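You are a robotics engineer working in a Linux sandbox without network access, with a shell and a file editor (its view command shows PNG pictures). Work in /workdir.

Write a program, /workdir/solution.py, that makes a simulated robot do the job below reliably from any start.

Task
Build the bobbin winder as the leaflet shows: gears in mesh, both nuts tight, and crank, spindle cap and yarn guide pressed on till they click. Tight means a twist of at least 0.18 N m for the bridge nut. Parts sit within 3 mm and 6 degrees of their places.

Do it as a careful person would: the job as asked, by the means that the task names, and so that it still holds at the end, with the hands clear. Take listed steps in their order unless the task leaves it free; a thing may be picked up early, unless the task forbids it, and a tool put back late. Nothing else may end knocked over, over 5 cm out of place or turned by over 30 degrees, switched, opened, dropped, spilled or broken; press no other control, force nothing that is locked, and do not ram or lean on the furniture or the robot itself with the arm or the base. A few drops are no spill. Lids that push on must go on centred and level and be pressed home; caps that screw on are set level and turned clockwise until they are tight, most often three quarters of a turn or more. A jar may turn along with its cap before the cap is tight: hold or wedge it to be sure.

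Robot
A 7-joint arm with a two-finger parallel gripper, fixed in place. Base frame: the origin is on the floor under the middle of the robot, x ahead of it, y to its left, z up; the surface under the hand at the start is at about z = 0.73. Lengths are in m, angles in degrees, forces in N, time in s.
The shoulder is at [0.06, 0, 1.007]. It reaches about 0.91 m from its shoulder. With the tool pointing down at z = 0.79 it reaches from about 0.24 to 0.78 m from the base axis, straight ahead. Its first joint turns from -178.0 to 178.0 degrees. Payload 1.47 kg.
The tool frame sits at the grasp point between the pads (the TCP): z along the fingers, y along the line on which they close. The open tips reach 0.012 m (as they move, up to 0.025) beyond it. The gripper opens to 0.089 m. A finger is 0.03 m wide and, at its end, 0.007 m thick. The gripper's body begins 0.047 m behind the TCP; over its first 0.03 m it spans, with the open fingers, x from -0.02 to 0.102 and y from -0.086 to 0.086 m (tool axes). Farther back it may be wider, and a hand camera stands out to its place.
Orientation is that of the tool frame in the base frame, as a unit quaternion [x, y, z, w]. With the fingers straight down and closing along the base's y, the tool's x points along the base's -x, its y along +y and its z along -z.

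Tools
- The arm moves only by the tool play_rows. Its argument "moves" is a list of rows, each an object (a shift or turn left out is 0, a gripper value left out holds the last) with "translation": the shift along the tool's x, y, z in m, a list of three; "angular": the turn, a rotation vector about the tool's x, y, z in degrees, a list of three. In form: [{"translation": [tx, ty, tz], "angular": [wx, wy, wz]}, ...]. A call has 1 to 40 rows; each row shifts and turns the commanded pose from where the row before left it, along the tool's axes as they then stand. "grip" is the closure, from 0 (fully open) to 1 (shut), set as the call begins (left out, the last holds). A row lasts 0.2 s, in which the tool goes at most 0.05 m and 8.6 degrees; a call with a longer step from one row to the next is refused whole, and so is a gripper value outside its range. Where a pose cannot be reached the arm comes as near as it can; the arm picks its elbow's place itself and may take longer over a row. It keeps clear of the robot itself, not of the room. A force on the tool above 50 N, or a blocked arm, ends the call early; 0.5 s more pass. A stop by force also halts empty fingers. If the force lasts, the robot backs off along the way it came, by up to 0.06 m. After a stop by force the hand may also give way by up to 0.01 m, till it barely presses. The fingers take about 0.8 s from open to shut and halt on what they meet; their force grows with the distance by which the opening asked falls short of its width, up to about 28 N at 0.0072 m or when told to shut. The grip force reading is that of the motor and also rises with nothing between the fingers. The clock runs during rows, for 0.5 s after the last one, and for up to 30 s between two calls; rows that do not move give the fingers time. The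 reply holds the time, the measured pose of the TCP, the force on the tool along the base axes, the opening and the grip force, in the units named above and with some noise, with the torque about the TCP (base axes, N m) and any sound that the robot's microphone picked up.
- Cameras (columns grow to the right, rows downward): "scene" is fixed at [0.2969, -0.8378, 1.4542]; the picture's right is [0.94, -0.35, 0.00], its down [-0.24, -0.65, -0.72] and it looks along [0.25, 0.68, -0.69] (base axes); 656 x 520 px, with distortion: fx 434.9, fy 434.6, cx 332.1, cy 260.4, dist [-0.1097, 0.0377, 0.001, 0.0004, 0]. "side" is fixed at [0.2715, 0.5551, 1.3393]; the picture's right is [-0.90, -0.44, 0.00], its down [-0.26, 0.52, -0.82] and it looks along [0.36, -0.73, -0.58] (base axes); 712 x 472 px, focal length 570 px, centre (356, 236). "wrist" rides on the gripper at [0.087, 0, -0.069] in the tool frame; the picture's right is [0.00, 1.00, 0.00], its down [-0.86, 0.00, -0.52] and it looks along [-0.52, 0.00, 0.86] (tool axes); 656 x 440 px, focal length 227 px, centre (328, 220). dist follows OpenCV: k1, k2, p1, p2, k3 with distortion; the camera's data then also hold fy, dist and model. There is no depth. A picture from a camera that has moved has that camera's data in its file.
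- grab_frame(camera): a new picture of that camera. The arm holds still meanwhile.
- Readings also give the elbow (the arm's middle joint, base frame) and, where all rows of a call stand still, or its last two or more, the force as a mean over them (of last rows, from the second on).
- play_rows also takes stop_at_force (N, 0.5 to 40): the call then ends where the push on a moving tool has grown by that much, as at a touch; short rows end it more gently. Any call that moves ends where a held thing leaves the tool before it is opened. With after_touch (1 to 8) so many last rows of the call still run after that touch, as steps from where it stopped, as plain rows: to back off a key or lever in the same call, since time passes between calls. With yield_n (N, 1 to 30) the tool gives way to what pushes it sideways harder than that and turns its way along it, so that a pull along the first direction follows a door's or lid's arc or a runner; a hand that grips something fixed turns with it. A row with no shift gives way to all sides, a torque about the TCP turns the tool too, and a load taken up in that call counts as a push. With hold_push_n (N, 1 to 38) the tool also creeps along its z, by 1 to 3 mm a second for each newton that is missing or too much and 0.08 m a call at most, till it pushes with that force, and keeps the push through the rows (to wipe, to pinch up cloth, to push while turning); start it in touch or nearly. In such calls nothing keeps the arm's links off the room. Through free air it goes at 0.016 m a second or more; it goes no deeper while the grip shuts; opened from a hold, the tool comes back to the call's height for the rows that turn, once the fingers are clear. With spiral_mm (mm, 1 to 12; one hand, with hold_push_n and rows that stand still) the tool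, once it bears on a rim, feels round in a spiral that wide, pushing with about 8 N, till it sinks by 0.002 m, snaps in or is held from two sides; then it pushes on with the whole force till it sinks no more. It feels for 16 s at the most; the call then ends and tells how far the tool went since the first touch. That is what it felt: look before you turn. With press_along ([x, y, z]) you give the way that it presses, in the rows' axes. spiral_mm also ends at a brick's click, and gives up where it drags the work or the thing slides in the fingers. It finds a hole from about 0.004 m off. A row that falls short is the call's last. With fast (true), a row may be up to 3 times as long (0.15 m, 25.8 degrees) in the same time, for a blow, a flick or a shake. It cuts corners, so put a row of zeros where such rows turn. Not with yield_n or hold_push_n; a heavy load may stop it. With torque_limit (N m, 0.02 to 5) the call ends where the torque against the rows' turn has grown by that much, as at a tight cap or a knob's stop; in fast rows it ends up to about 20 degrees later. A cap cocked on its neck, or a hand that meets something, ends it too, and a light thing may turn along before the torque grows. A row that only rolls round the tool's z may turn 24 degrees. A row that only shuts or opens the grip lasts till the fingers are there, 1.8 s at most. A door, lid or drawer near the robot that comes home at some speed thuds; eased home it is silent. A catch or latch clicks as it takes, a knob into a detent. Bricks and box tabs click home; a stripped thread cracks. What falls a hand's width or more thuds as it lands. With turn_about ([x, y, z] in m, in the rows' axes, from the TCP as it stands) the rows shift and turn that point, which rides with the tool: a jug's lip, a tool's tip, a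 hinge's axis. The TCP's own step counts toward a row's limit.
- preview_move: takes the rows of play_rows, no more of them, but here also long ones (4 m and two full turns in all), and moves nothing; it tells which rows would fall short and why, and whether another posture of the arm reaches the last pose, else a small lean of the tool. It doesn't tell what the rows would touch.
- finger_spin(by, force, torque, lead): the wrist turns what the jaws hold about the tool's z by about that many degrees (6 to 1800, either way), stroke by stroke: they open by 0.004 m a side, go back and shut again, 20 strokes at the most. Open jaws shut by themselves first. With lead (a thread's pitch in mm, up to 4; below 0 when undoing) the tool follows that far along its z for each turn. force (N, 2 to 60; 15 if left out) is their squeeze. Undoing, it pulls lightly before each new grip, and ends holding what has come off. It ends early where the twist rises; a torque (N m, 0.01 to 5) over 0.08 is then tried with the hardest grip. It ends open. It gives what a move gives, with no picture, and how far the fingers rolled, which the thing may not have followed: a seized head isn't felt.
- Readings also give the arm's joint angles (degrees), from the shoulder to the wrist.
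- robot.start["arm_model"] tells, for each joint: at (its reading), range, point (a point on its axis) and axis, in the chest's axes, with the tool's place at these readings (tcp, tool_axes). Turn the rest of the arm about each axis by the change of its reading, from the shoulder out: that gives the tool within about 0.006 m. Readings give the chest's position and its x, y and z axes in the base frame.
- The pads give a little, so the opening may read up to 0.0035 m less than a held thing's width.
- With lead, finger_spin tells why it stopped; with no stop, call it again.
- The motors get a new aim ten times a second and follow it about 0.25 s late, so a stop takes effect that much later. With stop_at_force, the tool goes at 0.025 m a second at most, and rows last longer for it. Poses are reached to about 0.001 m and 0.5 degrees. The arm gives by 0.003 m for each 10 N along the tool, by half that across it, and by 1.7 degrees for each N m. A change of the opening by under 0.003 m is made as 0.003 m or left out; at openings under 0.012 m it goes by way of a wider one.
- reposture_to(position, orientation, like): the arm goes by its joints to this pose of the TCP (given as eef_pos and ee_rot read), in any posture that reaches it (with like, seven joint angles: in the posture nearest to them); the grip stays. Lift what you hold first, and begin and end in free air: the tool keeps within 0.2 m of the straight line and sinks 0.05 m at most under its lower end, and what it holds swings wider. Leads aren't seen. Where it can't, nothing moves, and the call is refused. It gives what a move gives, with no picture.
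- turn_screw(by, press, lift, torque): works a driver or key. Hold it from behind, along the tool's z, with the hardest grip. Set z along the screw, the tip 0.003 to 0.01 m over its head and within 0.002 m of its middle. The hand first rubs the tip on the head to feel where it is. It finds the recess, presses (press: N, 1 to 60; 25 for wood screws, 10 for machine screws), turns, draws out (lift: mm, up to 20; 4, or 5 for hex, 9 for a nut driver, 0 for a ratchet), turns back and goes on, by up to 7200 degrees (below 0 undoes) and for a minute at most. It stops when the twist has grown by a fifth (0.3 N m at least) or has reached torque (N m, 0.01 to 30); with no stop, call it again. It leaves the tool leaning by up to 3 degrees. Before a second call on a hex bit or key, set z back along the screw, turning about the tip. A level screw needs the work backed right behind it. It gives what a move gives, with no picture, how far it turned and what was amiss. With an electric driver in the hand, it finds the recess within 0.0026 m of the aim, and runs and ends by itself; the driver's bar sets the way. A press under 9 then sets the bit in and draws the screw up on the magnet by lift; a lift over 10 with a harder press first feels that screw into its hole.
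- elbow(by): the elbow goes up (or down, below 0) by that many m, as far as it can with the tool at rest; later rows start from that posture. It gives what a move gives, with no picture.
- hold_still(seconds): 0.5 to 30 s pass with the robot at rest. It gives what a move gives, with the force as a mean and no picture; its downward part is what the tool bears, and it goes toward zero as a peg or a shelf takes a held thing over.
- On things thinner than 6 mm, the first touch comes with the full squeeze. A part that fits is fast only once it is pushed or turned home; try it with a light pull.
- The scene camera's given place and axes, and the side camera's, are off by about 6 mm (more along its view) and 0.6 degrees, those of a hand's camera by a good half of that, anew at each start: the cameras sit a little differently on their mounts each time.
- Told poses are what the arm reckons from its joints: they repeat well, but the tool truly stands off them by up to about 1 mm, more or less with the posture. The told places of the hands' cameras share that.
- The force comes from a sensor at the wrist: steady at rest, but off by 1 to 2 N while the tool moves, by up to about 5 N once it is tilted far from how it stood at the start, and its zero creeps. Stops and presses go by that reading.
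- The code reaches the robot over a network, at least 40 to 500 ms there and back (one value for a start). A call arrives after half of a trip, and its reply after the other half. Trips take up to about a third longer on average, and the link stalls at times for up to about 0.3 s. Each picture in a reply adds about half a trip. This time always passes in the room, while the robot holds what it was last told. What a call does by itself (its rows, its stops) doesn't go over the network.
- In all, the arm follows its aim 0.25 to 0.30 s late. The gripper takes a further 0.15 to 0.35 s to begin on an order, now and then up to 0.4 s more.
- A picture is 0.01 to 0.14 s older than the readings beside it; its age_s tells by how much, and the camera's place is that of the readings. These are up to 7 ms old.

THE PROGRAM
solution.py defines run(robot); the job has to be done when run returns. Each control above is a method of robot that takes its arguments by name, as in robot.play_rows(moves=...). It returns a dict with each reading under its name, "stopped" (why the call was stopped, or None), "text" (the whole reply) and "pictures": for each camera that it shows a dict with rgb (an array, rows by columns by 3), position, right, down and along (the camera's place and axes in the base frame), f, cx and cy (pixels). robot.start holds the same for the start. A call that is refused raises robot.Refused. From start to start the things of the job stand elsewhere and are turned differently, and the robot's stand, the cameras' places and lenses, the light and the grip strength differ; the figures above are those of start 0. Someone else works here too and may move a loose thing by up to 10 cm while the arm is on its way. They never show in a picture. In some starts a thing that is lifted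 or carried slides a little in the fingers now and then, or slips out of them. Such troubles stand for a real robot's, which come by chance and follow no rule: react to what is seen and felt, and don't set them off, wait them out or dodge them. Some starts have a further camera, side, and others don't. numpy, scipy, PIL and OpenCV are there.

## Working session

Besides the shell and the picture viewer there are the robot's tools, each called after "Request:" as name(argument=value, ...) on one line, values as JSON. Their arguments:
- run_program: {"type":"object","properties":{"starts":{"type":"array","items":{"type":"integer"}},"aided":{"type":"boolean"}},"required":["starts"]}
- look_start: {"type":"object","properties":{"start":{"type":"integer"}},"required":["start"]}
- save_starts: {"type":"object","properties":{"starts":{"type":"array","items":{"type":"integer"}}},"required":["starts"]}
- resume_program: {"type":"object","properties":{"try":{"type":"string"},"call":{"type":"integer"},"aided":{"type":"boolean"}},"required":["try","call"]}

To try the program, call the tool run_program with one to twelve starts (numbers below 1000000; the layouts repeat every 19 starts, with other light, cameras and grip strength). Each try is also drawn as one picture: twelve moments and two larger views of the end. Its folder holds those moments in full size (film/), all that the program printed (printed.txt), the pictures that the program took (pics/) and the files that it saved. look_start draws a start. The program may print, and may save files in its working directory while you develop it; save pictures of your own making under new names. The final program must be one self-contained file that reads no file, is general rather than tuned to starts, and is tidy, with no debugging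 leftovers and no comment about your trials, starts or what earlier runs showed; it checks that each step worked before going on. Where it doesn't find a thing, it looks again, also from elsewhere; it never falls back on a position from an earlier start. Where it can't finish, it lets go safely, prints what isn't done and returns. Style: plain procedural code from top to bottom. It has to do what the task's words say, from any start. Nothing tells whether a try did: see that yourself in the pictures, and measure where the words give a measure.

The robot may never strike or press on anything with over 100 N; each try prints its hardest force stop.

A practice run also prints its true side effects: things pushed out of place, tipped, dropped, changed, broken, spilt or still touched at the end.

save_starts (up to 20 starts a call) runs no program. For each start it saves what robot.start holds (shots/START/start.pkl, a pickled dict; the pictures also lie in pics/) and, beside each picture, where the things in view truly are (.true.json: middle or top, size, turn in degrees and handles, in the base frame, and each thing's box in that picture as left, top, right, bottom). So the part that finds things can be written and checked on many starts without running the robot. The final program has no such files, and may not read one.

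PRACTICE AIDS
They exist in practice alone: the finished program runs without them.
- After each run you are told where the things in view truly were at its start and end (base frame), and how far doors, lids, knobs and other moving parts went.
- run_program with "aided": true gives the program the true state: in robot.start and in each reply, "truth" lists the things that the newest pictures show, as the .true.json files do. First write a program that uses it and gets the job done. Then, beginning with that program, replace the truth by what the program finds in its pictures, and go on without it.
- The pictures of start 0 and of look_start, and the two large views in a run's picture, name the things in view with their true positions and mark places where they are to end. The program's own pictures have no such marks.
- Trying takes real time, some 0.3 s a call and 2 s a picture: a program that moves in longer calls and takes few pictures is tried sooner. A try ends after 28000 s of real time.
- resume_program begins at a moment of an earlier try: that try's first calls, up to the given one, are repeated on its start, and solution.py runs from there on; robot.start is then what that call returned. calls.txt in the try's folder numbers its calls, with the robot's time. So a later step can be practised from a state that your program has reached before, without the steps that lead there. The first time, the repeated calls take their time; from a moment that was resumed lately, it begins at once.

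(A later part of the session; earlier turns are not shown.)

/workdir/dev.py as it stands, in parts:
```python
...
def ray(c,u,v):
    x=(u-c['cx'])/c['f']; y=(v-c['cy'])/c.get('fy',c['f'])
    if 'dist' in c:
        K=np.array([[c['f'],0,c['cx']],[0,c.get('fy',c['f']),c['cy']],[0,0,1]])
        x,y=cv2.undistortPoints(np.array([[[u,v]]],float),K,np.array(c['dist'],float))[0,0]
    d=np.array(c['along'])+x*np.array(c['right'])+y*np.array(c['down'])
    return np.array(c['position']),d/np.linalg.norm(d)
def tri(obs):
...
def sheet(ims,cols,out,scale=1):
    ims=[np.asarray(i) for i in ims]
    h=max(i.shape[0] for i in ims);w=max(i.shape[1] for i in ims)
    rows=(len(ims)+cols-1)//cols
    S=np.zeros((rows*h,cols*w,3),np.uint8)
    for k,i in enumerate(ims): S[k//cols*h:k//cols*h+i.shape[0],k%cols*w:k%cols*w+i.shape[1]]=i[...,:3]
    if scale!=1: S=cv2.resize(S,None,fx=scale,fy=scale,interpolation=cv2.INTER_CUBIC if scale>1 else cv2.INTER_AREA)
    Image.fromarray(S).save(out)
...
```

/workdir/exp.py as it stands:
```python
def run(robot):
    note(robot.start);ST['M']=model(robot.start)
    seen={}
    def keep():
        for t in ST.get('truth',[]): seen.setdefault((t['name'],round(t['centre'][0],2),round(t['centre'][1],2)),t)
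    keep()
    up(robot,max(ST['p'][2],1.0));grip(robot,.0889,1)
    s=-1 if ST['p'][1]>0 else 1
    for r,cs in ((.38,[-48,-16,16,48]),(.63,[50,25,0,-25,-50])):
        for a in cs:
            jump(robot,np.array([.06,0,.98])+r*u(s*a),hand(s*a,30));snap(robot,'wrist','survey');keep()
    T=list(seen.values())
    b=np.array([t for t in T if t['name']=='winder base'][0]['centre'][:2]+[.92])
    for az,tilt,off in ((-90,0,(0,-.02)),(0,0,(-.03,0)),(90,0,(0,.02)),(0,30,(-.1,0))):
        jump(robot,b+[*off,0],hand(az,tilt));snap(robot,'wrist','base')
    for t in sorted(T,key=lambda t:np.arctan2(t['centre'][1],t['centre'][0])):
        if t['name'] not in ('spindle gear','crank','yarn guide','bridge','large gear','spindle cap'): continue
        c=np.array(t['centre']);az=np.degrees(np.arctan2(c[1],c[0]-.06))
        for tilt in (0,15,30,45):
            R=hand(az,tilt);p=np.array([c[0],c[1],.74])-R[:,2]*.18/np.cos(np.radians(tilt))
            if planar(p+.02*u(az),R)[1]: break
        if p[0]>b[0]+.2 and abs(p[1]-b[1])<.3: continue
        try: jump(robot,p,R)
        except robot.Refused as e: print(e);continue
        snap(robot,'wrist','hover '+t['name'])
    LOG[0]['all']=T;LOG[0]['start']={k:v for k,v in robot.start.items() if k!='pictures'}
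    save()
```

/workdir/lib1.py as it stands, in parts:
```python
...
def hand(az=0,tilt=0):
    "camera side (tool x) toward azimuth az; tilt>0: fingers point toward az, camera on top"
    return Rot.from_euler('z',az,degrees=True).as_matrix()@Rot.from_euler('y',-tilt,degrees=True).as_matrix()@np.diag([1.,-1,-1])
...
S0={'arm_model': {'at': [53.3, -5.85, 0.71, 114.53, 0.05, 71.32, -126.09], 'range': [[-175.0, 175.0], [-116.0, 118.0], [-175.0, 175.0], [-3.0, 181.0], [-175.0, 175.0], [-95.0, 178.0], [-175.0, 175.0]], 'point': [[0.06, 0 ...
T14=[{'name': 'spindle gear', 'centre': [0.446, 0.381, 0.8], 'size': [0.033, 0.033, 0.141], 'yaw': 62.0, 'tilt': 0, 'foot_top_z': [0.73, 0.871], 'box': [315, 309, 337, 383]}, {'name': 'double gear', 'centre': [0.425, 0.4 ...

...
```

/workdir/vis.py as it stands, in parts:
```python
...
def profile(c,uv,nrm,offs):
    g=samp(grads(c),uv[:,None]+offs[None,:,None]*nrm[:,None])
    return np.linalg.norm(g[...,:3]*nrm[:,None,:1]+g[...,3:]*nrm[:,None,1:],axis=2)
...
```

```bash
cd /workdir && cat > src/1_shapes.py <<'E'
"""Build the bobbin winder with the arm, by wrist camera and by touch.

Poses are 4 x 4 matrices. Lengths are in metres, save for the drawings of
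the parts, which are in millimetres. Angles are in degrees.
"""
import cv2
import numpy as np
from numpy.linalg import inv, norm
from scipy import ndimage
from scipy.spatial import cKDTree
from scipy.spatial.transform import Rotation

MM = 0.001
TABLE = 0.73
UP = np.array([0.0, 0.0, 1.0])

# The robot, its last readings and what it has seen so far.
NOW = {}


# ---------------------------------------------------------------- geometry

def shift(x=0.0, y=0.0, z=0.0):
    pose = np.eye(4)
    pose[:3, 3] = x, y, z
    return pose


def spin(vector):
    """The turn by a rotation vector given in radians."""
    pose = np.eye(4)
    pose[:3, :3] = cv2.Rodrigues(np.array(vector, float))[0]
    return pose


def turn(axis, angle):
    return spin(np.eye(3)["xyz".index(axis)] * np.radians(angle))


def placed(pose, points):
    return points @ pose[:3, :3].T + pose[:3, 3]


def turned_about(point, rotation):
    return shift(*point) @ rotation @ shift(*-np.asarray(point))


def rotation_vector(pose):
    return Rotation.from_matrix(pose[:3, :3]).as_rotvec()


def heading(vector):
    return np.degrees(np.arctan2(vector[1], vector[0]))


def angle_between(a, b):
    return np.degrees(np.arccos(np.clip(a @ b / norm(a) / norm(b), -1, 1)))


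def wrapped(angle, period=360):
    return (angle + period / 2) % period - period / 2


def unit(vectors):
    return vectors / np.maximum(norm(vectors, axis=-1, keepdims=True), 1e-12)


def lattice(*axes):
    return np.stack(np.meshgrid(*axes, indexing="ij"), -1).reshape(-1, len(axes))


def spaced(low, high, step):
    """Middles of equal pieces, about step long, between low and high."""
    count = max(1, round(abs(high - low) / step))
    return low + (np.arange(count) + 0.5) * (high - low) / count


# ------------------------------------------------------ drawings of the kit

def lathe(colour, *profile, at=(0, 0)):
    """A round body along z, from the (z, radius) pairs of its profile."""
    return [dict(form="cone", colour=colour, at=np.array(at) * MM,
                 z=np.array([z0, z1]) * MM, r=np.array([r0, r1]) * MM)
            for (z0, r0), (z1, r1) in zip(profile, profile[1:]) if z1 > z0]


def slab(colour, x, y, z):
    low, high = np.array([x, y, z]).T * MM
    return [dict(form="box", colour=colour, low=low, high=high)]


def bore(z, radius, at=(0, 0)):
    return [dict(form="bore", at=np.array(at) * MM, z=z * MM, r=radius * MM)]


def wheel(colour, z0, z1, count, root, tip):
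    tooth = np.array([[root, -2.1, z1], [tip, -1, z1], [tip, 1, z1], [root, 2.1, z1]]) * MM
    teeth = [dict(form="tooth", corners=placed(turn("z", 360 * k / count), tooth))
             for k in range(count)]
    return lathe(colour, (z0, root), (z1, root)) + teeth


def washer(colour, height, radius, hole):
    return lathe(colour, (0, radius), (height, radius)) + bore(0, hole) + bore(height, hole)


def circle(at, z, radius, step):
    """Points round a level circle, and the outward direction at each."""
    angles = spaced(0, 2 * np.pi, step / max(radius, step))
    out = np.c_[np.cos(angles), np.sin(angles), 0 * angles]
    return np.r_[at, z] + radius * out, out


def line(a, b, step):
    """Points along a line, and its direction at each."""
    share = spaced(0, 1, step / norm(b - a))[:, None]
    return a + share * (b - a), np.tile(unit(b - a), (len(share), 1))


def sharp_edges(piece, step):
    if piece["form"] == "tooth":
        return [line(a, b, 2.5 * MM) for a, b in zip(piece["corners"], piece["corners"][1:])]
    if piece["form"] == "box":
        corners = lattice(*zip(piece["low"], piece["high"]))
        return [line(a, b, step) for a in corners for b in corners
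                if (a < b).sum() == 1 and (a == b).sum() == 2]
    rims = [circle(piece["at"], z, r, min(step, r / 2))
            for z, r in zip(np.atleast_1d(piece["z"]), np.atleast_1d(piece["r"]))]
    return [(points, np.cross(UP, out)) for points, out in rims]


def skin_of(piece, step):
    """Patches of points on a solid piece, each with its normals."""
    if piece["form"] == "box":
        patches = []
        for axis, (side, sign) in [(k, s) for k in range(3) for s in (("low", -1), ("high", 1))]:
            spans = [spaced(a, b, step) for a, b in zip(piece["low"], piece["high"])]
            spans[axis] = [piece[side][axis]]
            points = lattice(*spans)
            patches.append((points, np.tile(sign * np.eye(3)[axis], (len(points), 1))))
        return patches
    patches = [circle(piece["at"], z, np.interp(z, piece["z"], piece["r"]), step)
               for z in spaced(*piece["z"], step)]
    for z, radius, sign in zip(piece["z"], piece["r"], (-1, 1)):
        for r in spaced(0, radius, step):
            points = circle(piece["at"], z, r, step)[0]
            patches.append((points, np.tile(sign * UP, (len(points), 1))))
    return patches


def blocked(solids, points, eye, slack=0.2 * MM):
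    """Which points the solids hide from the eye."""
    length = norm(eye - points, axis=1)
    ray = (eye - points) / length[:, None]
    ray[np.abs(ray) < 1e-9] = 1e-9
    hidden = np.zeros(len(points), bool)
    for solid in solids:
        if solid["form"] == "box":
            a, b = (solid["low"] + slack - points) / ray, (solid["high"] - slack - points) / ray
            hidden |= (np.minimum(a, b).max(1).clip(0)
                       < np.minimum(np.maximum(a, b).min(1), length))
            continue
        a, b = [(z - points[:, 2]) / ray[:, 2] for z in solid["z"]]
        first, last = np.minimum(a, b).clip(slack), np.minimum(np.maximum(a, b), length)
        taper = (solid["r"][1] - solid["r"][0]) / (solid["z"][1] - solid["z"][0])
        off = points[:, :2] - solid["at"]
        radius = solid["r"][0] - slack + taper * (points[:, 2] - solid["z"][0])
        square = (ray[:, :2] ** 2).sum(1) - (taper * ray[:, 2]) ** 2
        linear = (off * ray[:, :2]).sum(1) - radius * taper * ray[:, 2]
        nearest = np.clip(-linear / np.where(np.abs(square) < 1e-9, 1e-9, square), first, last)
        inside = np.min([square * t * t + 2 * linear * t for t in (first, last, nearest)], 0)
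        hidden |= (first < last) & (inside + (off ** 2).sum(1) < radius ** 2)
    return hidden


def drawing(pieces, rests=(np.eye(4),), period=0, step=2.5 * MM):
    """Edges, skin and resting poses of a part. After a turn by period about
    its z it looks the same; period 0 stands for a round part."""
    solids = [piece for piece in pieces if piece["form"] in ("cone", "box")]
    edges = [edge for piece in pieces for edge in sharp_edges(piece, step * 0.6)]
    patches = [(points, normals, np.full(len(points), solid["colour"]))
               for solid in solids for points, normals in skin_of(solid, step)]
    skin, normals, colours = [np.concatenate(column) for column in zip(*patches)]
    bare = ~blocked(solids, skin + 0.3 * MM * normals, skin + 0.6 * MM * normals, 1e-5)
    for hole in [piece for piece in pieces if piece["form"] == "bore"]:
        bare &= norm(skin - np.r_[hole["at"], hole["z"]], axis=1) > hole["r"] + MM
    rim, tangents = [np.concatenate(column) for column in zip(*edges)]
    hull = np.vstack([rim, skin[bare]])
    low, high = hull.min(0), hull.max(0)
    middle = np.r_[(low + high)[:2] / 2 if period == 360 else (0, 0), (low + high)[2] / 2]
    lying = []
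    for rest in rests:
        centre = placed(rest, middle)
        lying.append(shift(-centre[0], -centre[1], -placed(rest, hull)[:, 2].min()) @ rest)
    return dict(solids=solids, rim=rim, tangents=tangents, skin=skin[bare],
                normals=normals[bare], colours=colours[bare], hull=hull, middle=middle,
                size=norm(hull - middle, axis=1).max(), height=high[2], rests=lying,
                period=period, step=step)


# Places on the base plate, whose y runs from the tension post to the far stud.
FAR_STUD, LARGE_PIN, DOUBLE_PIN, SPINDLE_PIN, NEAR_STUD = [
    (0, y) for y in (135, 72, 12, -40.5, -82)]
SOCKET, POST = (28, -130), (-28, -130)

UPRIGHT, UPSIDE_DOWN, ON_SIDE = np.eye(4), turn("y", 180), turn("y", 90)

KIT = {
    "base": drawing(
        slab("green", (-52, 52), (-155, 155), (0, 10))
        + [piece for at in (LARGE_PIN, DOUBLE_PIN, SPINDLE_PIN)
           for piece in lathe("steel", (10, 2.5), (40, 2.5), at=at)]
        + [piece for at in (FAR_STUD, NEAR_STUD)
           for piece in lathe("steel", (10, 2.5), (55, 2.5), (55, 3), (71.5, 3), at=at)]
        + lathe("green", (10, 11), (25.5, 11), at=SOCKET) + bore(25.5, 4, SOCKET)
        + lathe("green", (10, 10.5), (40, 10.5), at=POST)
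        + lathe("steel", (40, 3), (61.5, 3), at=POST),
        period=360, step=5 * MM),
    "leaflet": drawing(
        slab("paper", (-0.5, 0.5), (-210, 210), (0, 297)),
        [turn("y", 28.4)], period=360, step=8 * MM),
    "bridge": drawing(
        slab("beech", (-18, 18), (-122, 122), (0, 10))
        + [piece for z in (0, 10)
           for y, r in ((108.5, 3.5), (45.5, 9.9), (-67, 9.9), (-108.5, 3.5))
           for piece in bore(z, r, (0, y))],
        period=360, step=4 * MM),
    "large gear": drawing(
        wheel("red", 13, 22.4, 36, 41.8, 46.8) + lathe("red", (0, 8.5), (13, 8.5))
        + lathe("red", (22.4, 8.5), (66, 8.5)) + lathe("steel", (66, 5), (74.5, 5), (77, 3.8)),
        [UPRIGHT, turn("y", 127)], period=10, step=3 * MM),
    "double gear": drawing(
        wheel("white", 0, 10, 30, 34.4, 39.5) + wheel("white", 10, 24, 12, 12, 16.5)
        + lathe("white", (24, 9), (37, 9)) + bore(0, 3) + bore(37, 3),
        [UPRIGHT, turn("y", 138)], period=60, step=3 * MM),
    "spindle gear": drawing(
        wheel("brass", 0, 10, 12, 12, 16.5) + lathe("brass", (10, 8.6), (52, 8.6))
        + lathe("steel", (52, 3.9), (131, 3.9), (131, 2.5), (141, 2.5)),
        [UPRIGHT, turn("y", 96)], period=30),
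    "crank": drawing(
        lathe("black", (0, 12), (16, 12)) + bore(0, 5.2)
        + slab("black", (10, 51), (-6.4, 6.4), (0, 7))
        + lathe("brown", (7, 6.4), (17.4, 9.3), (34.2, 9.3), (40, 5.5), at=(44.3, 0)),
        [turn("y", 4.3) @ turn("x", 90), turn("y", 4.3) @ turn("x", -90), UPRIGHT], period=360),
    "yarn guide": drawing(
        lathe("steel", (0, 2.5), (12, 2.5))
        + lathe("white", (12, 8), (44, 8), (51, 4.3), (62, 9), (66, 4.6)),
        [turn("y", 89)]),
    "bobbin": drawing(
        lathe("birch", (0, 20), (4, 20), (4, 7.5), (62, 7.5), (62, 20), (66, 20))
        + bore(0, 4.2) + bore(66, 4.2), [UPRIGHT, ON_SIDE]),
    "spacer": drawing(washer("black", 38, 9, 3), [UPRIGHT, ON_SIDE]),
    "drive collar": drawing(washer("orange", 12, 15, 4), [UPRIGHT, ON_SIDE]),
    "tension disc": drawing(washer("steel", 9, 16, 3.3)),
    "nut": drawing(washer("steel", 12, 13, 3), [UPRIGHT, ON_SIDE]),
    "tension weight": drawing(
        lathe("brown", (0, 12), (16, 12), (18, 10)) + bore(0, 3.2) + bore(18, 3.2),
        [UPRIGHT, ON_SIDE]),
    "spindle cap": drawing(
        lathe("blue", (0, 11), (14, 11), (18, 7)) + bore(0, 2.7), [UPRIGHT, ON_SIDE]),
}


def thing_at(name, pose):
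    return dict(KIT[name], name=name, pose=pose, fitted=False)


def middle_of(thing):
    return placed(thing["pose"], thing["middle"])


# ---------------------------------------------------------------- the hand

WIDEST = 0.0889


def fingertip(opening):
    """How far the fingertips stand beyond the TCP."""
    return np.sqrt(0.055 ** 2 - (0.035465 - (WIDEST - opening) / 2) ** 2) - 0.030039


def hand_boxes(opening):
    """The hand as boxes in the tool frame: rows of x0, x1, y0, y1, z0, z1."""
    tip, half = fingertip(opening), opening / 2
    boxes = []
    for x, y0, y1, z0, z1 in ((0.015, half, half + 0.007, tip - 0.042, tip),
                              (0.011, half, half + 0.0125, tip - 0.042, tip - 0.006),
                              (0.014, half, half + 0.022, tip - 0.055, tip - 0.04),
                              (0.013, half, max(half + 0.042, 0.05), -0.078, tip - 0.052)):
        boxes += [(-x, x, y0, y1, z0, z1), (-x, x, -y1, -y0, z0, z1)]
    return np.array(boxes + [(-0.027, 0.027, -0.05, 0.05, -0.10, -0.047),
                             (-0.038, 0.038, -0.05, 0.05, -0.29, -0.10),
                             (-0.056, -0.03, -0.018, 0.018, -0.13, -0.092),
                             (0.073, 0.11, -0.016, 0.016, -0.11, -0.072),
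                             (0.03, 0.08, -0.01, 0.01, -0.135, -0.09)])


def corners_of(boxes):
    return boxes[:, lattice([0, 1], [2, 3], [4, 5])]


E
cat > src/2_vision.py <<'E'
# ---------------------------------------------------------------- pictures

def prepared(picture, hand, opening):
    """A wrist picture with the hand's pose, its gradients and its log colours."""
    told = np.eye(4)
    told[:3] = np.array([picture[key] for key in ("right", "down", "along", "position")]).T
    smooth = cv2.GaussianBlur(picture["rgb"].astype(np.float32), (0, 0), 0.6)
    red, green, blue = np.log(smooth + 8).transpose(2, 0, 1)
    return dict(told=told, hand=hand, opening=opening, f=picture["f"],
                centre=np.array([picture["cx"], picture["cy"]]) - 0.5,
                across=cv2.Scharr(smooth, -1, 1, 0) / 32, down=cv2.Scharr(smooth, -1, 0, 1) / 32,
                tones=np.dstack([(red + green + blue) / 3, red - green, blue - green]))


def camera_of(view):
    return view["told"] @ NOW["mount"]


def pixels_of(view, points):
    local = placed(inv(camera_of(view)), points)
    return local[..., :2] / np.maximum(local[..., 2:], 1e-3) * view["f"] + view["centre"]


def sampled(image, pixels):
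    """The image read at these pixels; 0 outside it."""
    flat = pixels.reshape(-1, 2).clip(-9, 9999).astype(np.float32)
    grid = np.vstack([flat, np.zeros((512 - len(flat) % 512, 2), np.float32)])
    values = cv2.remap(image, grid.reshape(-1, 512, 2), None, cv2.INTER_LINEAR)
    return values.reshape(len(grid), -1)[:len(flat)].reshape(pixels.shape[:-1] + image.shape[2:])


def free_of_hand(view):
    """1 where the picture shows something else than the hand."""
    if view.get("masked with") is not NOW["mount"]:
        free = np.zeros(view["tones"].shape[:2], np.uint8)
        free[3:-3, 3:-3] = 1
        boxes = hand_boxes(view["opening"])[:9] + 2 * MM * np.array([-1, 1] * 3)
        for corners in corners_of(boxes):
            outline = pixels_of(view, placed(view["hand"], corners)).clip(-9999, 9999)
            cv2.fillConvexPoly(free, cv2.convexHull(outline.astype(np.int32)), 0)
        view["free"], view["masked with"] = free.astype(np.float32), NOW["mount"]
    return view["free"]


def in_sight(thing, view, points):
    """Which points of a thing the camera sees, past the hand and all known things."""
    eye = camera_of(view)[:3, 3]
    world = placed(thing["pose"], points)
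    seen = sampled(free_of_hand(view), pixels_of(view, world)) > 0.9
    way = middle_of(thing) - eye
    for other in [thing] + [other for other in NOW["things"] if other is not thing]:
        off = middle_of(other) - eye
        near = norm(off - way * np.clip(off @ way / (way @ way), 0, 1))
        if near < other["size"] + thing["size"] and seen.any():
            back = inv(other["pose"])
            seen[seen] = ~blocked(other["solids"], placed(back, world[seen]), placed(back, eye))
    return seen


def edges_in(thing, view):
    """The visible edge points of a thing, their pixels and their normals in the picture."""
    eye = placed(inv(thing["pose"]), camera_of(view)[:3, 3])
    edges = [(thing["rim"], thing["tangents"])]
    for cone in [solid for solid in thing["solids"] if solid["form"] == "cone"]:
        off, z, r = eye[:2] - cone["at"], cone["z"], cone["r"]
        cosine = (r[0] + (r[1] - r[0]) * (eye[2] - z[0]) / (z[1] - z[0])) / max(norm(off), MM)
        for side in (-1, 1) if abs(cosine) < 0.95 else ():
            angle = np.arctan2(off[1], off[0]) + side * np.arccos(cosine)
            ends = np.c_[cone["at"] + r[:, None] * [np.cos(angle), np.sin(angle)], z]
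            edges.append(line(*ends, min(thing["step"] * 0.6, 2 * MM)))
    points, tangents = [np.concatenate(column) for column in zip(*edges)]
    seen = in_sight(thing, view, points)
    points, ahead = [placed(thing["pose"], p[seen]) for p in (points, points + 1e-4 * tangents)]
    pixels = pixels_of(view, points)
    along = unit(pixels_of(view, ahead) - pixels)
    return points, pixels, np.c_[-along[:, 1], along[:, 0]]


def nearest_edges(view, pixels, normals, reach):
    """How far along each normal the picture has an edge, and how clear it is (0 to 1)."""
    offsets = np.arange(-reach - 1, reach + 1.01, 0.5)
    spots = pixels[:, None] + offsets[:, None] * normals[:, None]
    across, down = sampled(view["across"], spots), sampled(view["down"], spots)
    nx, ny = normals.T[:, :, None, None]
    slope = norm(across * nx + down * ny, axis=2)
    askew = norm(across * ny - down * nx, axis=2)
    inner = slope[:, 2:-2]
    peak = (inner >= slope[:, 1:-3]) & (inner >= slope[:, 3:-1])
    best = np.argmax(inner * peak * np.exp(-0.5 * (offsets[2:-2] / reach) ** 2), 1)
    rows = np.arange(len(pixels))
    before, top, after = [slope[rows, best + k] for k in (0, 2, 4)]
    fine = np.clip(0.5 * (before - after) / np.minimum(before - 2 * top + after, -1e-3), -0.5, 0.5)
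    clear = peak[rows, best] * top ** 2 / (top ** 2 + 64 + 2 * askew[rows, best + 2] ** 2)
    return offsets[best + 2] + fine, clear


def fit(thing, views, play, reaches=(4, 3, 2, 1.5), axes=np.eye(3), mount_play=np.zeros(6)):
    """Move a thing till its edges lie on those in the pictures. play tells how far it may
    be off along the axes (mm) and about them (degrees); mount_play, the same for the camera."""
    spread = np.r_[play, mount_play] * np.tile(np.repeat([MM, np.radians(1)], 3), 2)
    moved = np.zeros(12)
    for reach in reaches:
        pivot, rows, misses, weights = middle_of(thing), [], [], []
        for view in views:
            points, pixels, normals = edges_in(thing, view)
            if len(points) < 12:
                continue
            miss, clear = nearest_edges(view, pixels, normals, reach)
            camera = camera_of(view)
            local = placed(inv(camera), points)
            inward = -(normals * local[:, :2]).sum(1) / local[:, 2]
            pull = np.c_[normals, inward] * view["f"] / local[:, 2:]
            push = pull @ camera[:3, :3].T
            rows.append(np.c_[push @ axes, np.cross(points - pivot, push) @ axes,
                              -pull, -np.cross(local, pull)] * spread)
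            misses.append(miss)
            weights.append(clear * min(1, 80 / len(points)) / 0.5 ** 2)
        if not rows:
            return
        rows, misses, weights = [np.concatenate(column) for column in (rows, misses, weights)]
        step = np.zeros(12)
        for scale in (1, 0.5, 0.33, 0.33):
            trust = weights / (1 + ((misses - rows @ step) / (scale * reach)) ** 2)
            step = np.linalg.solve((rows.T * trust) @ rows + np.eye(12),
                                   (rows.T * trust) @ misses - moved)
        moved += step
        step = step * spread
        thing["pose"] = (shift(*axes @ step[:3]) @ turned_about(pivot, spin(axes @ step[3:6]))
                         @ thing["pose"])
        if np.any(mount_play):
            NOW["mount"] = NOW["mount"] @ shift(*step[6:9]) @ spin(step[9:])


E
cat > lab.py <<'E'
import glob,pickle,time,sys
from dev import sheet
from PIL import Image
exec(''.join(open(f).read() for f in sorted(glob.glob('src/*.py'))))
np.set_printoptions(precision=4,suppress=True,linewidth=200)
NAMES={'winder base':'base','wooden bobbin':'bobbin','bridge nut':'nut'}
def tpose(t):
    n=NAMES.get(t['name'],t['name']);K=KIT[n];y=t['yaw'];r=K['rests'][0]
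    y={'base':y+90,'bridge':y+90,'yarn guide':y+90}.get(n,y)
    if n=='crank' and t['tilt']<45: r=K['rests'][2]
    return n,shift(*t['centre'][:2],TABLE)@turn('z',y)@r
def load(path):
    L=pickle.load(open(path,'rb'));V=[]
    for c in L:
        H=np.eye(4);H[:3,:3]=c['R'];H[:3,3]=c['p'];v=prepared(c,H,c['opening']);v.update(rgb=c['rgb'],tag=c['tag'],truth=c.get('truth'));V.append(v)
    NOW.update(mount=np.eye(4),things=[])
    T=[thing_at(*tpose(t)) for t in L[0].get('all',[]) if NAMES.get(t['name'],t['name']) in KIT]
    return L,V,T
def show(view,things,z=2,mask=True):
    I=cv2.resize(view['rgb'],None,fx=z,fy=z,interpolation=cv2.INTER_CUBIC)
    if mask:
        m=cv2.resize(free_of_hand(view),None,fx=z,fy=z)<.5;I[m]=I[m]*.6+[0,0,100]
    for t in things:
        for u,v in (edges_in(t,view)[1]+.5)*z-.5: cv2.circle(I,(int(round(u)),int(round(v))),0,(255,0,255),-1)
    return I
def crop(view,t,half=None,size=300,things=None):
    c=pixels_of(view,middle_of(t));half=half or int(1.25*t['size']*view['f']/norm(middle_of(t)-camera_of(view)[:3,3]))+5
    z=size/2/half;M=np.array([[z,0,size/2-z*c[0]],[0,z,size/2-z*c[1]]])
    I=cv2.warpAffine(view['rgb'],M,(size,size),flags=cv2.INTER_CUBIC)
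    for x in things or [t]:
        for u,v in edges_in(x,view)[1]*z+M[:,2]: cv2.circle(I,(int(round(u)),int(round(v))),0,(255,0,255),-1)
    return I
def mountstr(): return (NOW['mount'][:3,3]*1e3).round(1),np.degrees(rotation_vector(NOW['mount'])).round(2)
E
cat > t.py <<'E'
from lab import *
print({k:(len(v['rim']),len(v['skin'])) for k,v in KIT.items()})
for s in range(19,29):
    L,V,T=load(f'runs/016_start{s}/log.pkl');t0=time.time()
    b=[t for t in T if t['name']=='base'][0];p=b['pose'].copy();NOW['things']=[b]
    fit(b,V[:13],[5,5,0,0,0,3],(9,7,5,4,3,2,1.5,1.5),mount_play=[4,4,4,.5,.5,.5])
    print(s,*mountstr(),((b['pose']-p)[:3,3]*1e3).round(2),heading(b['pose'][:3,0]).round(2),round(time.time()-t0,1))
    lf=thing_at('leaflet',shift(p[0,3]+.209,p[1,3],TABLE)@turn('y',28.4));NOW['things']=T+[lf]
    fit(lf,V[:13],[5,5,5,0,2,2],(6,4,3,2,1.5));print('   leaflet',((lf['pose']-p)[:3,3]*1e3).round(1),np.degrees(rotation_vector(lf['pose'])))
    e=[]
    for t in T:
        p=t['pose'].copy();fit(t,V,[3,3,0,0,0,3],(3,2,1.5));e.append('%s %.1f %.1f'%(t['name'][-6:],*(middle_of(t)-placed(p,t['middle']))[:2]*1e3))
    print('  ',' | '.join(sorted(e)))
    if s==20: sheet([show(V[i],NOW['things']) for i in (6,10)],1,'v/a.png')
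E
python t.py
```

```text
{'base': (875, 3356), 'leaflet': (604, 4026), 'bridge': (640, 1266), 'large gear': (656, 1864), 'double gear': (622, 1201), 'spindle gear': (290, 985), 'crank': (492, 828), 'yarn guide': (259, 484), 'bobbin': (434, 1361), 'spacer': (102, 413), 'drive collar': (160, 392), 'tension disc': (162, 374), 'nut': (134, 301), 'tension weight': (218, 309), 'spindle cap': (180, 294)}
19 [-1.   3.8  7.2] [-0.05 -0.32 -0.08] [-1.03  1.26  0.  ] -0.04 0.5
   leaflet [207.1   5.9   3.5] [-0.0776 29.0551  0.3022]
    guide -0.7 0.6 | base -0.0 0.1 | bobbin -1.2 1.0 | bridge -0.6 0.6 | collar -1.3 0.8 | crank -2.0 -0.0 | e gear -0.5 1.0 | e gear -1.0 0.9 | e gear -1.1 1.0 | le cap -0.4 1.2 | n disc -0.3 2.1 | nut -1.3 0.6 | nut -1.7 1.5 | spacer -1.0 1.8 | spacer -1.2 1.4 | weight -0.8 0.5
20 [-0.5  2.6  1.3] [-0.34  0.22 -0.  ] [-0.44  0.3   0.  ] -0.09 0.5
   leaflet [211.9   0.1  -4.8] [-0.139  27.0951  0.59  ]
    guide -0.8 -0.7 | base 0.1 -0.0 | bobbin -0.8 -1.4 | bridge 0.5 0.1 | collar -0.1 -0.3 | crank 0.3 0.4 | e gear -0.0 0.1 | e gear -0.1 -0.2 | e gear -0.4 0.0 | le cap -0.2 0.7 | n disc 0.0 0.3 | nut -0.1 0.7 | nut -0.3 -0.8 | spacer -0.6 0.2 | spacer 0.3 0.3 | weight -0.3 -0.8
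21 [ 3.1 -0.1  0.8] [ 0.06  0.17 -0.05] [ 0.44 -0.12  0.  ] 0.08 0.6
   leaflet [212.9   1.3   0.8] [-0.4674 32.048   1.8187]
    guide 0.3 -1.0 | base -0.0 -0.0 | bobbin 0.5 -0.6 | bridge 0.6 -0.6 | collar 0.6 -0.3 | crank 0.8 -0.9 | e gear -0.1 -0.9 | e gear -0.3 0.3 | e gear 0.1 -0.5 | le cap 1.2 -0.1 | n disc 1.0 0.0 | nut 0.2 -0.5 | nut 0.3 -0.1 | spacer 0.4 -0.2 | spacer 0.5 -0.1 | weight 1.5 -0.3
22 [-0.8 -1.8 -1.8] [-0.12 -0.07 -0.24] [-0.2  -0.73  0.  ] 0.04 0.6
   leaflet [220.1  -3.   -3.2] [ 0.1526 27.0972 -0.6991]
    guide 0.8 -1.4 | base -0.0 -0.0 | bobbin -0.4 -1.2 | bridge -0.0 -0.5 | collar -0.1 -1.2 | crank -1.2 -1.3 | e gear -0.1 -0.2 | e gear -0.3 -1.0 | e gear -0.5 -0.7 | le cap 0.0 -1.2 | n disc 0.0 -0.3 | nut -0.5 -0.4 | nut -0.8 -1.3 | spacer -0.1 0.1 | spacer -0.2 -0.3 | weight 0.2 -1.6
23 [ 0.3 -1.   5.5] [-0.17 -0.01 -0.07] [ 0.93 -0.42  0.  ] -0.03 0.5
   leaflet [212.6  -2.3   4.8] [-0.4666 29.214   1.7752]
    guide 0.3 -0.1 | base 0.1 -0.0 | bobbin -0.2 -2.0 | bridge 0.8 -0.5 | collar 0.0 -0.9 | crank 0.0 -1.4 | e gear 0.4 0.0 | e gear 0.5 -0.1 | e gear 1.6 -0.7 | le cap -0.1 -0.2 | n disc 0.6 -1.0 | nut 0.3 -0.8 | nut 0.7 -0.6 | spacer 1.4 -0.6 | spacer 1.5 -0.3 | weight 0.2 -0.8
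24 [ 1.8  2.4 -1.7] [ 0.19 -0.31  0.23] [0.35 0.2  0.  ] 0.07 0.4
   leaflet [217.1  -5.    1.9] [-0.071  25.1217  0.2885]
    guide 0.4 -0.1 | base 0.0 -0.0 | bobbin 0.6 0.5 | bridge 1.2 -0.5 | collar 0.4 -0.2 | crank 1.2 0.5 | e gear 0.3 -0.2 | e gear 0.4 0.8 | e gear 0.5 -0.0 | le cap 0.0 0.1 | n disc 0.9 -0.2 | nut 0.1 0.5 | nut 0.4 -0.6 | spacer 0.5 0.5 | spacer 0.6 0.1 | weight 1.2 -0.7
25 [0.4 4.9 4.6] [-0.09  0.17 -0.26] [-0.28  0.75  0.  ] 0.03 0.5
   leaflet [218.6   1.2  -2.2] [ 0.0325 27.4945 -0.1584]
    guide 0.4 0.5 | base -0.1 -0.1 | bobbin -0.4 0.6 | bridge 0.3 0.2 | collar -0.6 0.0 | crank 0.1 -0.0 | e gear -0.3 0.3 | e gear -0.6 0.6 | e gear 0.0 0.0 | le cap -0.6 0.2 | n disc -0.7 0.4 | nut -0.8 0.3 | nut 0.3 0.3 | spacer -0.5 0.4 | spacer 0.0 0.7 | weight -0.1 -0.1
26 [-2.5  3.2 -2.9] [ 0.    0.07 -0.1 ] [0.16 0.46 0.  ] 0.06 0.5
   leaflet [208.2   1.    3.5] [-0.6039 34.814   2.4792]
    guide 1.2 -0.1 | base -0.2 -0.0 | bobbin -0.3 -0.1 | bridge 0.5 0.4 | collar -0.1 -0.3 | crank -0.1 0.4 | e gear -0.0 0.1 | e gear 0.1 0.5 | e gear 0.5 0.2 | le cap -0.3 0.3 | n disc 0.2 0.4 | nut -0.1 -0.2 | nut 0.0 0.4 | spacer -0.1 0.3 | spacer -0.1 0.6 | weight 0.4 -1.0
27 [-2.8 -0.   5.6] [-0.    0.26  0.29] [-0.17 -0.06  0.  ] 0.09 0.5
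   leaflet [214.3   0.2   3.4] [-0.5479 29.4355  2.2219]
    guide 0.6 -0.7 | base -0.0 0.0 | bobbin -1.1 0.1 | bridge 0.1 -0.0 | collar -1.2 -0.7 | crank 0.7 -0.8 | e gear -0.3 -0.2 | e gear -0.5 -0.1 | e gear -1.2 -0.5 | le cap 0.1 -0.2 | n disc -0.6 -0.0 | nut -0.1 0.3 | nut -0.6 -0.6 | spacer -0.5 -0.5 | spacer 0.2 0.0 | weight 0.0 -0.8
28 [ 3.1  0.1 -0.8] [-0.11  0.09  0.19] [ 0.25 -0.25  0.  ] -0.0 0.5
   leaflet [215.4   1.1   2.3] [-0.4996 29.2043  2.0373]
    guide -0.3 -1.1 | base -0.0 0.1 | bobbin -0.9 -0.5 | bridge 0.3 -0.6 | collar -0.6 -0.7 | crank 0.9 -0.3 | e gear -0.4 -0.1 | e gear 0.9 -0.4 | e gear 1.1 -0.7 | le cap 0.1 -0.4 | n disc 0.5 -0.1 | nut -0.2 -1.1 | nut -0.6 -0.3 | spacer -0.2 0.1 | spacer 0.6 -0.6 | weight -0.1 -1.1
```

View /workdir/v/a.png

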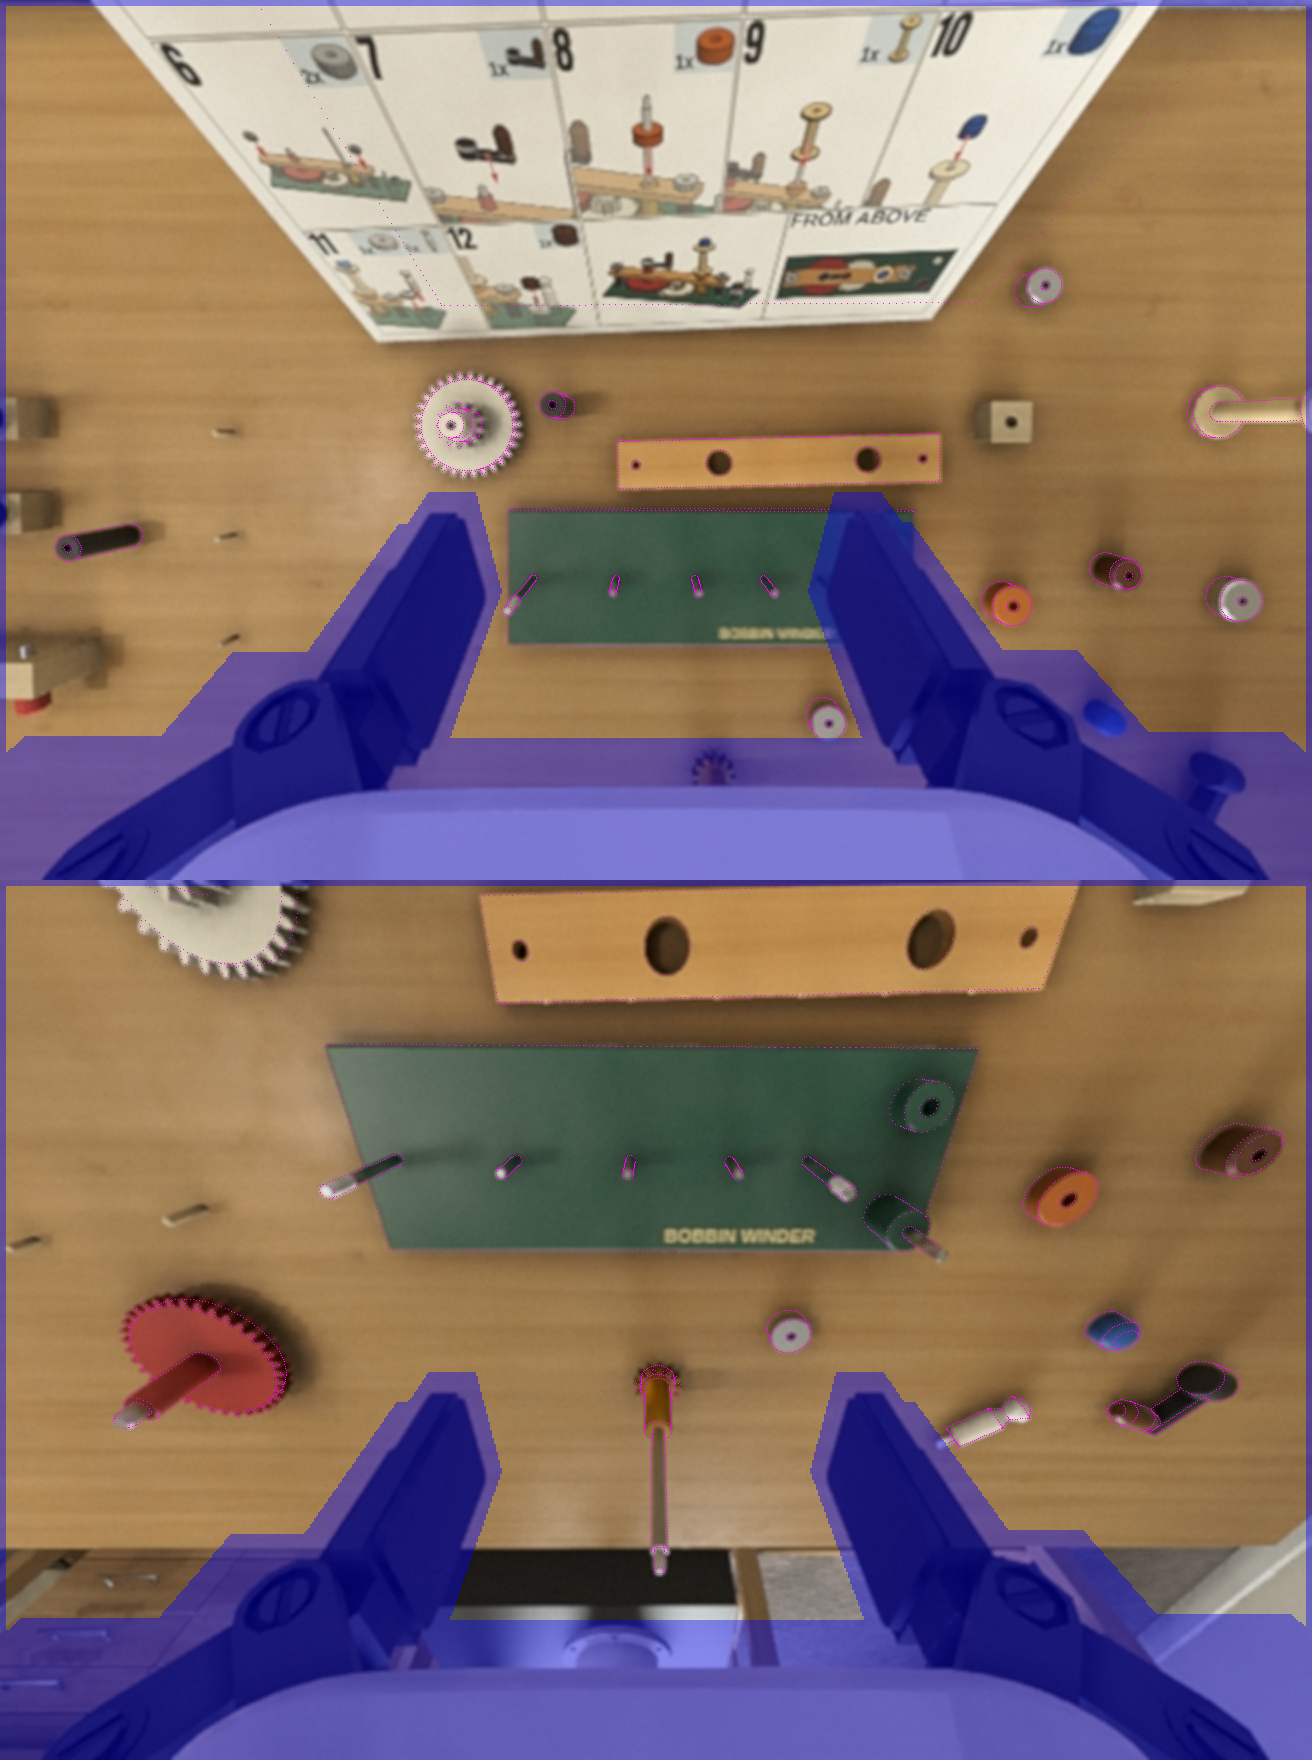

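```bash
cd /workdir && cat > t.py <<'E'
from lab import *
D={};CAL={}
for s in range(19,29):
    L,V,T=load(f'runs/016_start{s}/log.pkl')
    b=[t for t in T if t['name']=='base'][0];NOW['things']=[b]
    fit(b,V[:13],[5,5,0,0,0,3],(9,7,5,4,3,2,1.5,1.5),mount_play=[4,4,4,.5,.5,.5])
    NOW['things']=T
    for t in T: fit(t,V,[3,3,0,0,0,3],(3,2,1.5))
    CAL[s]=(NOW['mount'],[(t['name'],t['pose']) for t in T])
    G=lattice(np.arange(.32,.72,.01),np.arange(-.45,.35,.01)+b['pose'][1,3],[TABLE])
    G=G[cKDTree(np.vstack([placed(t['pose'],t['skin'])[:,:2] for t in T])).query(G[:,:2])[0]>.03]
    W=[];med=[]
    for v in V:
        px=pixels_of(v,G);ok=sampled(free_of_hand(v),px)>.9;W.append(sampled(v['tones'],px)[ok]);med.append(np.median(W[-1],0) if ok.sum()>200 else [np.nan]*3)
    w=np.median(np.vstack(W[:9]),0);print(s,w.round(2),np.nanstd(med,0).round(3))
    D.setdefault('wood',[]).append(np.vstack(W)-w)
    for t in T:
        for v in V:
            eye=placed(inv(t['pose']),camera_of(v)[:3,3]);c=(unit(eye-t['skin'])*t['normals']).sum(1)
            ok=in_sight(t,v,t['skin']+3e-4*t['normals'])&(c>np.random.rand(len(c)))
            if ok.sum()<10: continue
            x=sampled(v['tones'],pixels_of(v,placed(t['pose'],t['skin'][ok]-.001*t['normals'][ok])))-w
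            for col in set(t['colours']): D.setdefault(col+' '+t['name'],[]).append(x[t['colours'][ok]==col])
pickle.dump(CAL,open('cal.pkl','wb'))
ims=[]
for k in sorted(D):
    x=np.vstack(D[k]);print('%-22s'%k,' '.join(str(np.percentile(x[:,i],[5,25,50,75,95]).round(2)) for i in range(3)))
    I=np.full((260,520,3),255,np.uint8);y=x[np.random.permutation(len(x))[:4000]];wd=np.vstack(D['wood'])[::60]
    for X,c in ((wd,(230,180,60)),(y,(0,0,0))):
        for a,bb in ((X[:,1]*110+110,130-X[:,2]*110),(X[:,2]*110+370,90-X[:,0]*80)):
            I[bb.astype(int).clip(0,259),a.astype(int).clip(0,519)]=c
    cv2.putText(I,k,(5,15),0,.5,(255,0,0));I[:,260]=200;I[0]=0;I[:,0]=0;ims.append(I)
sheet(ims,4,'v/a.png')
E
python t.py
```

```text
19 [ 4.67  0.3  -0.51] [0.056 0.005 0.015]
20 [ 4.83  0.24 -0.45] [0.054 0.007 0.017]
21 [ 5.    0.28 -0.43] [0.075 0.01  0.018]
22 [ 4.86  0.22 -0.43] [0.07  0.011 0.018]
23 [ 4.88  0.27 -0.48] [0.08  0.009 0.023]
24 [ 4.86  0.25 -0.46] [0.067 0.012 0.023]
25 [ 4.9   0.25 -0.44] [0.095 0.009 0.027]
26 [ 4.84  0.31 -0.51] [0.049 0.006 0.016]
27 [ 4.88  0.26 -0.44] [0.052 0.008 0.018]
28 [ 4.75  0.28 -0.49] [0.035 0.009 0.017]
beech bridge           [-0.27  0.07  0.14  0.21  0.32] [-0.02  0.01  0.03  0.04  0.08] [-0.13 -0.08 -0.05 -0.02  0.08]
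birch bobbin           [-0.28  0.02  0.19  0.32  0.43] [-0.14 -0.12 -0.11 -0.08 -0.03] [0.01 0.08 0.12 0.15 0.18]
black crank            [-1.52 -1.1  -0.88 -0.7  -0.39] [-0.23 -0.2  -0.16 -0.09 -0.01] [0.09 0.23 0.32 0.37 0.41]
black spacer           [-1.43 -1.19 -0.96 -0.67 -0.33] [-0.21 -0.14 -0.09 -0.04  0.03] [-0.    0.13  0.22  0.3   0.39]
blue spindle cap       [-0.95 -0.66 -0.41 -0.24 -0.06] [-0.67 -0.61 -0.53 -0.38 -0.12] [0.43 0.74 0.84 0.88 0.91]
brass spindle gear     [-1.35 -0.96 -0.76 -0.52  0.23] [-0.11  0.1   0.2   0.25  0.31] [-1.46 -1.15 -0.84 -0.56 -0.08]
brown crank            [-1.13 -0.78 -0.61 -0.43 -0.14] [-0.02  0.07  0.12  0.16  0.19] [-0.07  0.02  0.06  0.13  0.26]
brown tension weight   [-1.37 -0.97 -0.66 -0.53 -0.33] [0.04 0.1  0.14 0.19 0.24] [-0.26 -0.13  0.    0.09  0.2 ]
green base             [-0.77 -0.53 -0.43 -0.29  0.01] [-0.63 -0.57 -0.52 -0.45 -0.31] [0.17 0.23 0.25 0.28 0.33]
orange drive collar    [-0.97 -0.45 -0.24 -0.16 -0.08] [0.21 0.27 0.3  0.33 0.39] [-0.39 -0.3  -0.23 -0.16 -0.06]
red large gear         [-1.07 -0.49 -0.33 -0.21  0.05] [0.25 0.5  0.62 0.7  0.86] [0.12 0.26 0.29 0.33 0.38]
steel base             [-0.94 -0.61 -0.27  0.1   0.46] [-0.54 -0.37 -0.25 -0.21 -0.11] [0.15 0.24 0.29 0.35 0.41]
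steel large gear       [-0.51 -0.29 -0.06  0.2   0.55] [-0.23 -0.18 -0.1   0.03  0.2 ] [0.15 0.21 0.28 0.36 0.41]
steel nut              [-0.64 -0.34 -0.07  0.18  0.48] [-0.24 -0.2  -0.16 -0.05  0.02] [0.01 0.16 0.31 0.36 0.41]
steel spindle gear     [-0.47 -0.32 -0.23 -0.13  0.08] [-0.14 -0.06 -0.01  0.01  0.05] [-0.12  0.02  0.07  0.16  0.29]
steel tension disc     [-0.5  -0.05  0.14  0.31  0.55] [-0.24 -0.2  -0.18 -0.14  0.  ] [0.05 0.28 0.33 0.36 0.41]
steel yarn guide       [-0.21  0.08  0.26  0.45  0.65] [-0.25 -0.22 -0.19 -0.16 -0.09] [0.22 0.31 0.35 0.39 0.42]
white double gear      [-0.44  0.17  0.4   0.51  0.63] [-0.25 -0.21 -0.2  -0.18 -0.14] [0.21 0.28 0.31 0.32 0.35]
white yarn guide       [-0.33  0.13  0.36  0.5   0.62] [-0.24 -0.21 -0.19 -0.17 -0.06] [0.17 0.31 0.34 0.36 0.39]
wood                   [-0.24 -0.08 -0.    0.09  0.22] [-0.05 -0.02 -0.    0.01  0.04] [-0.04 -0.01  0.01  0.05  0.13]
```

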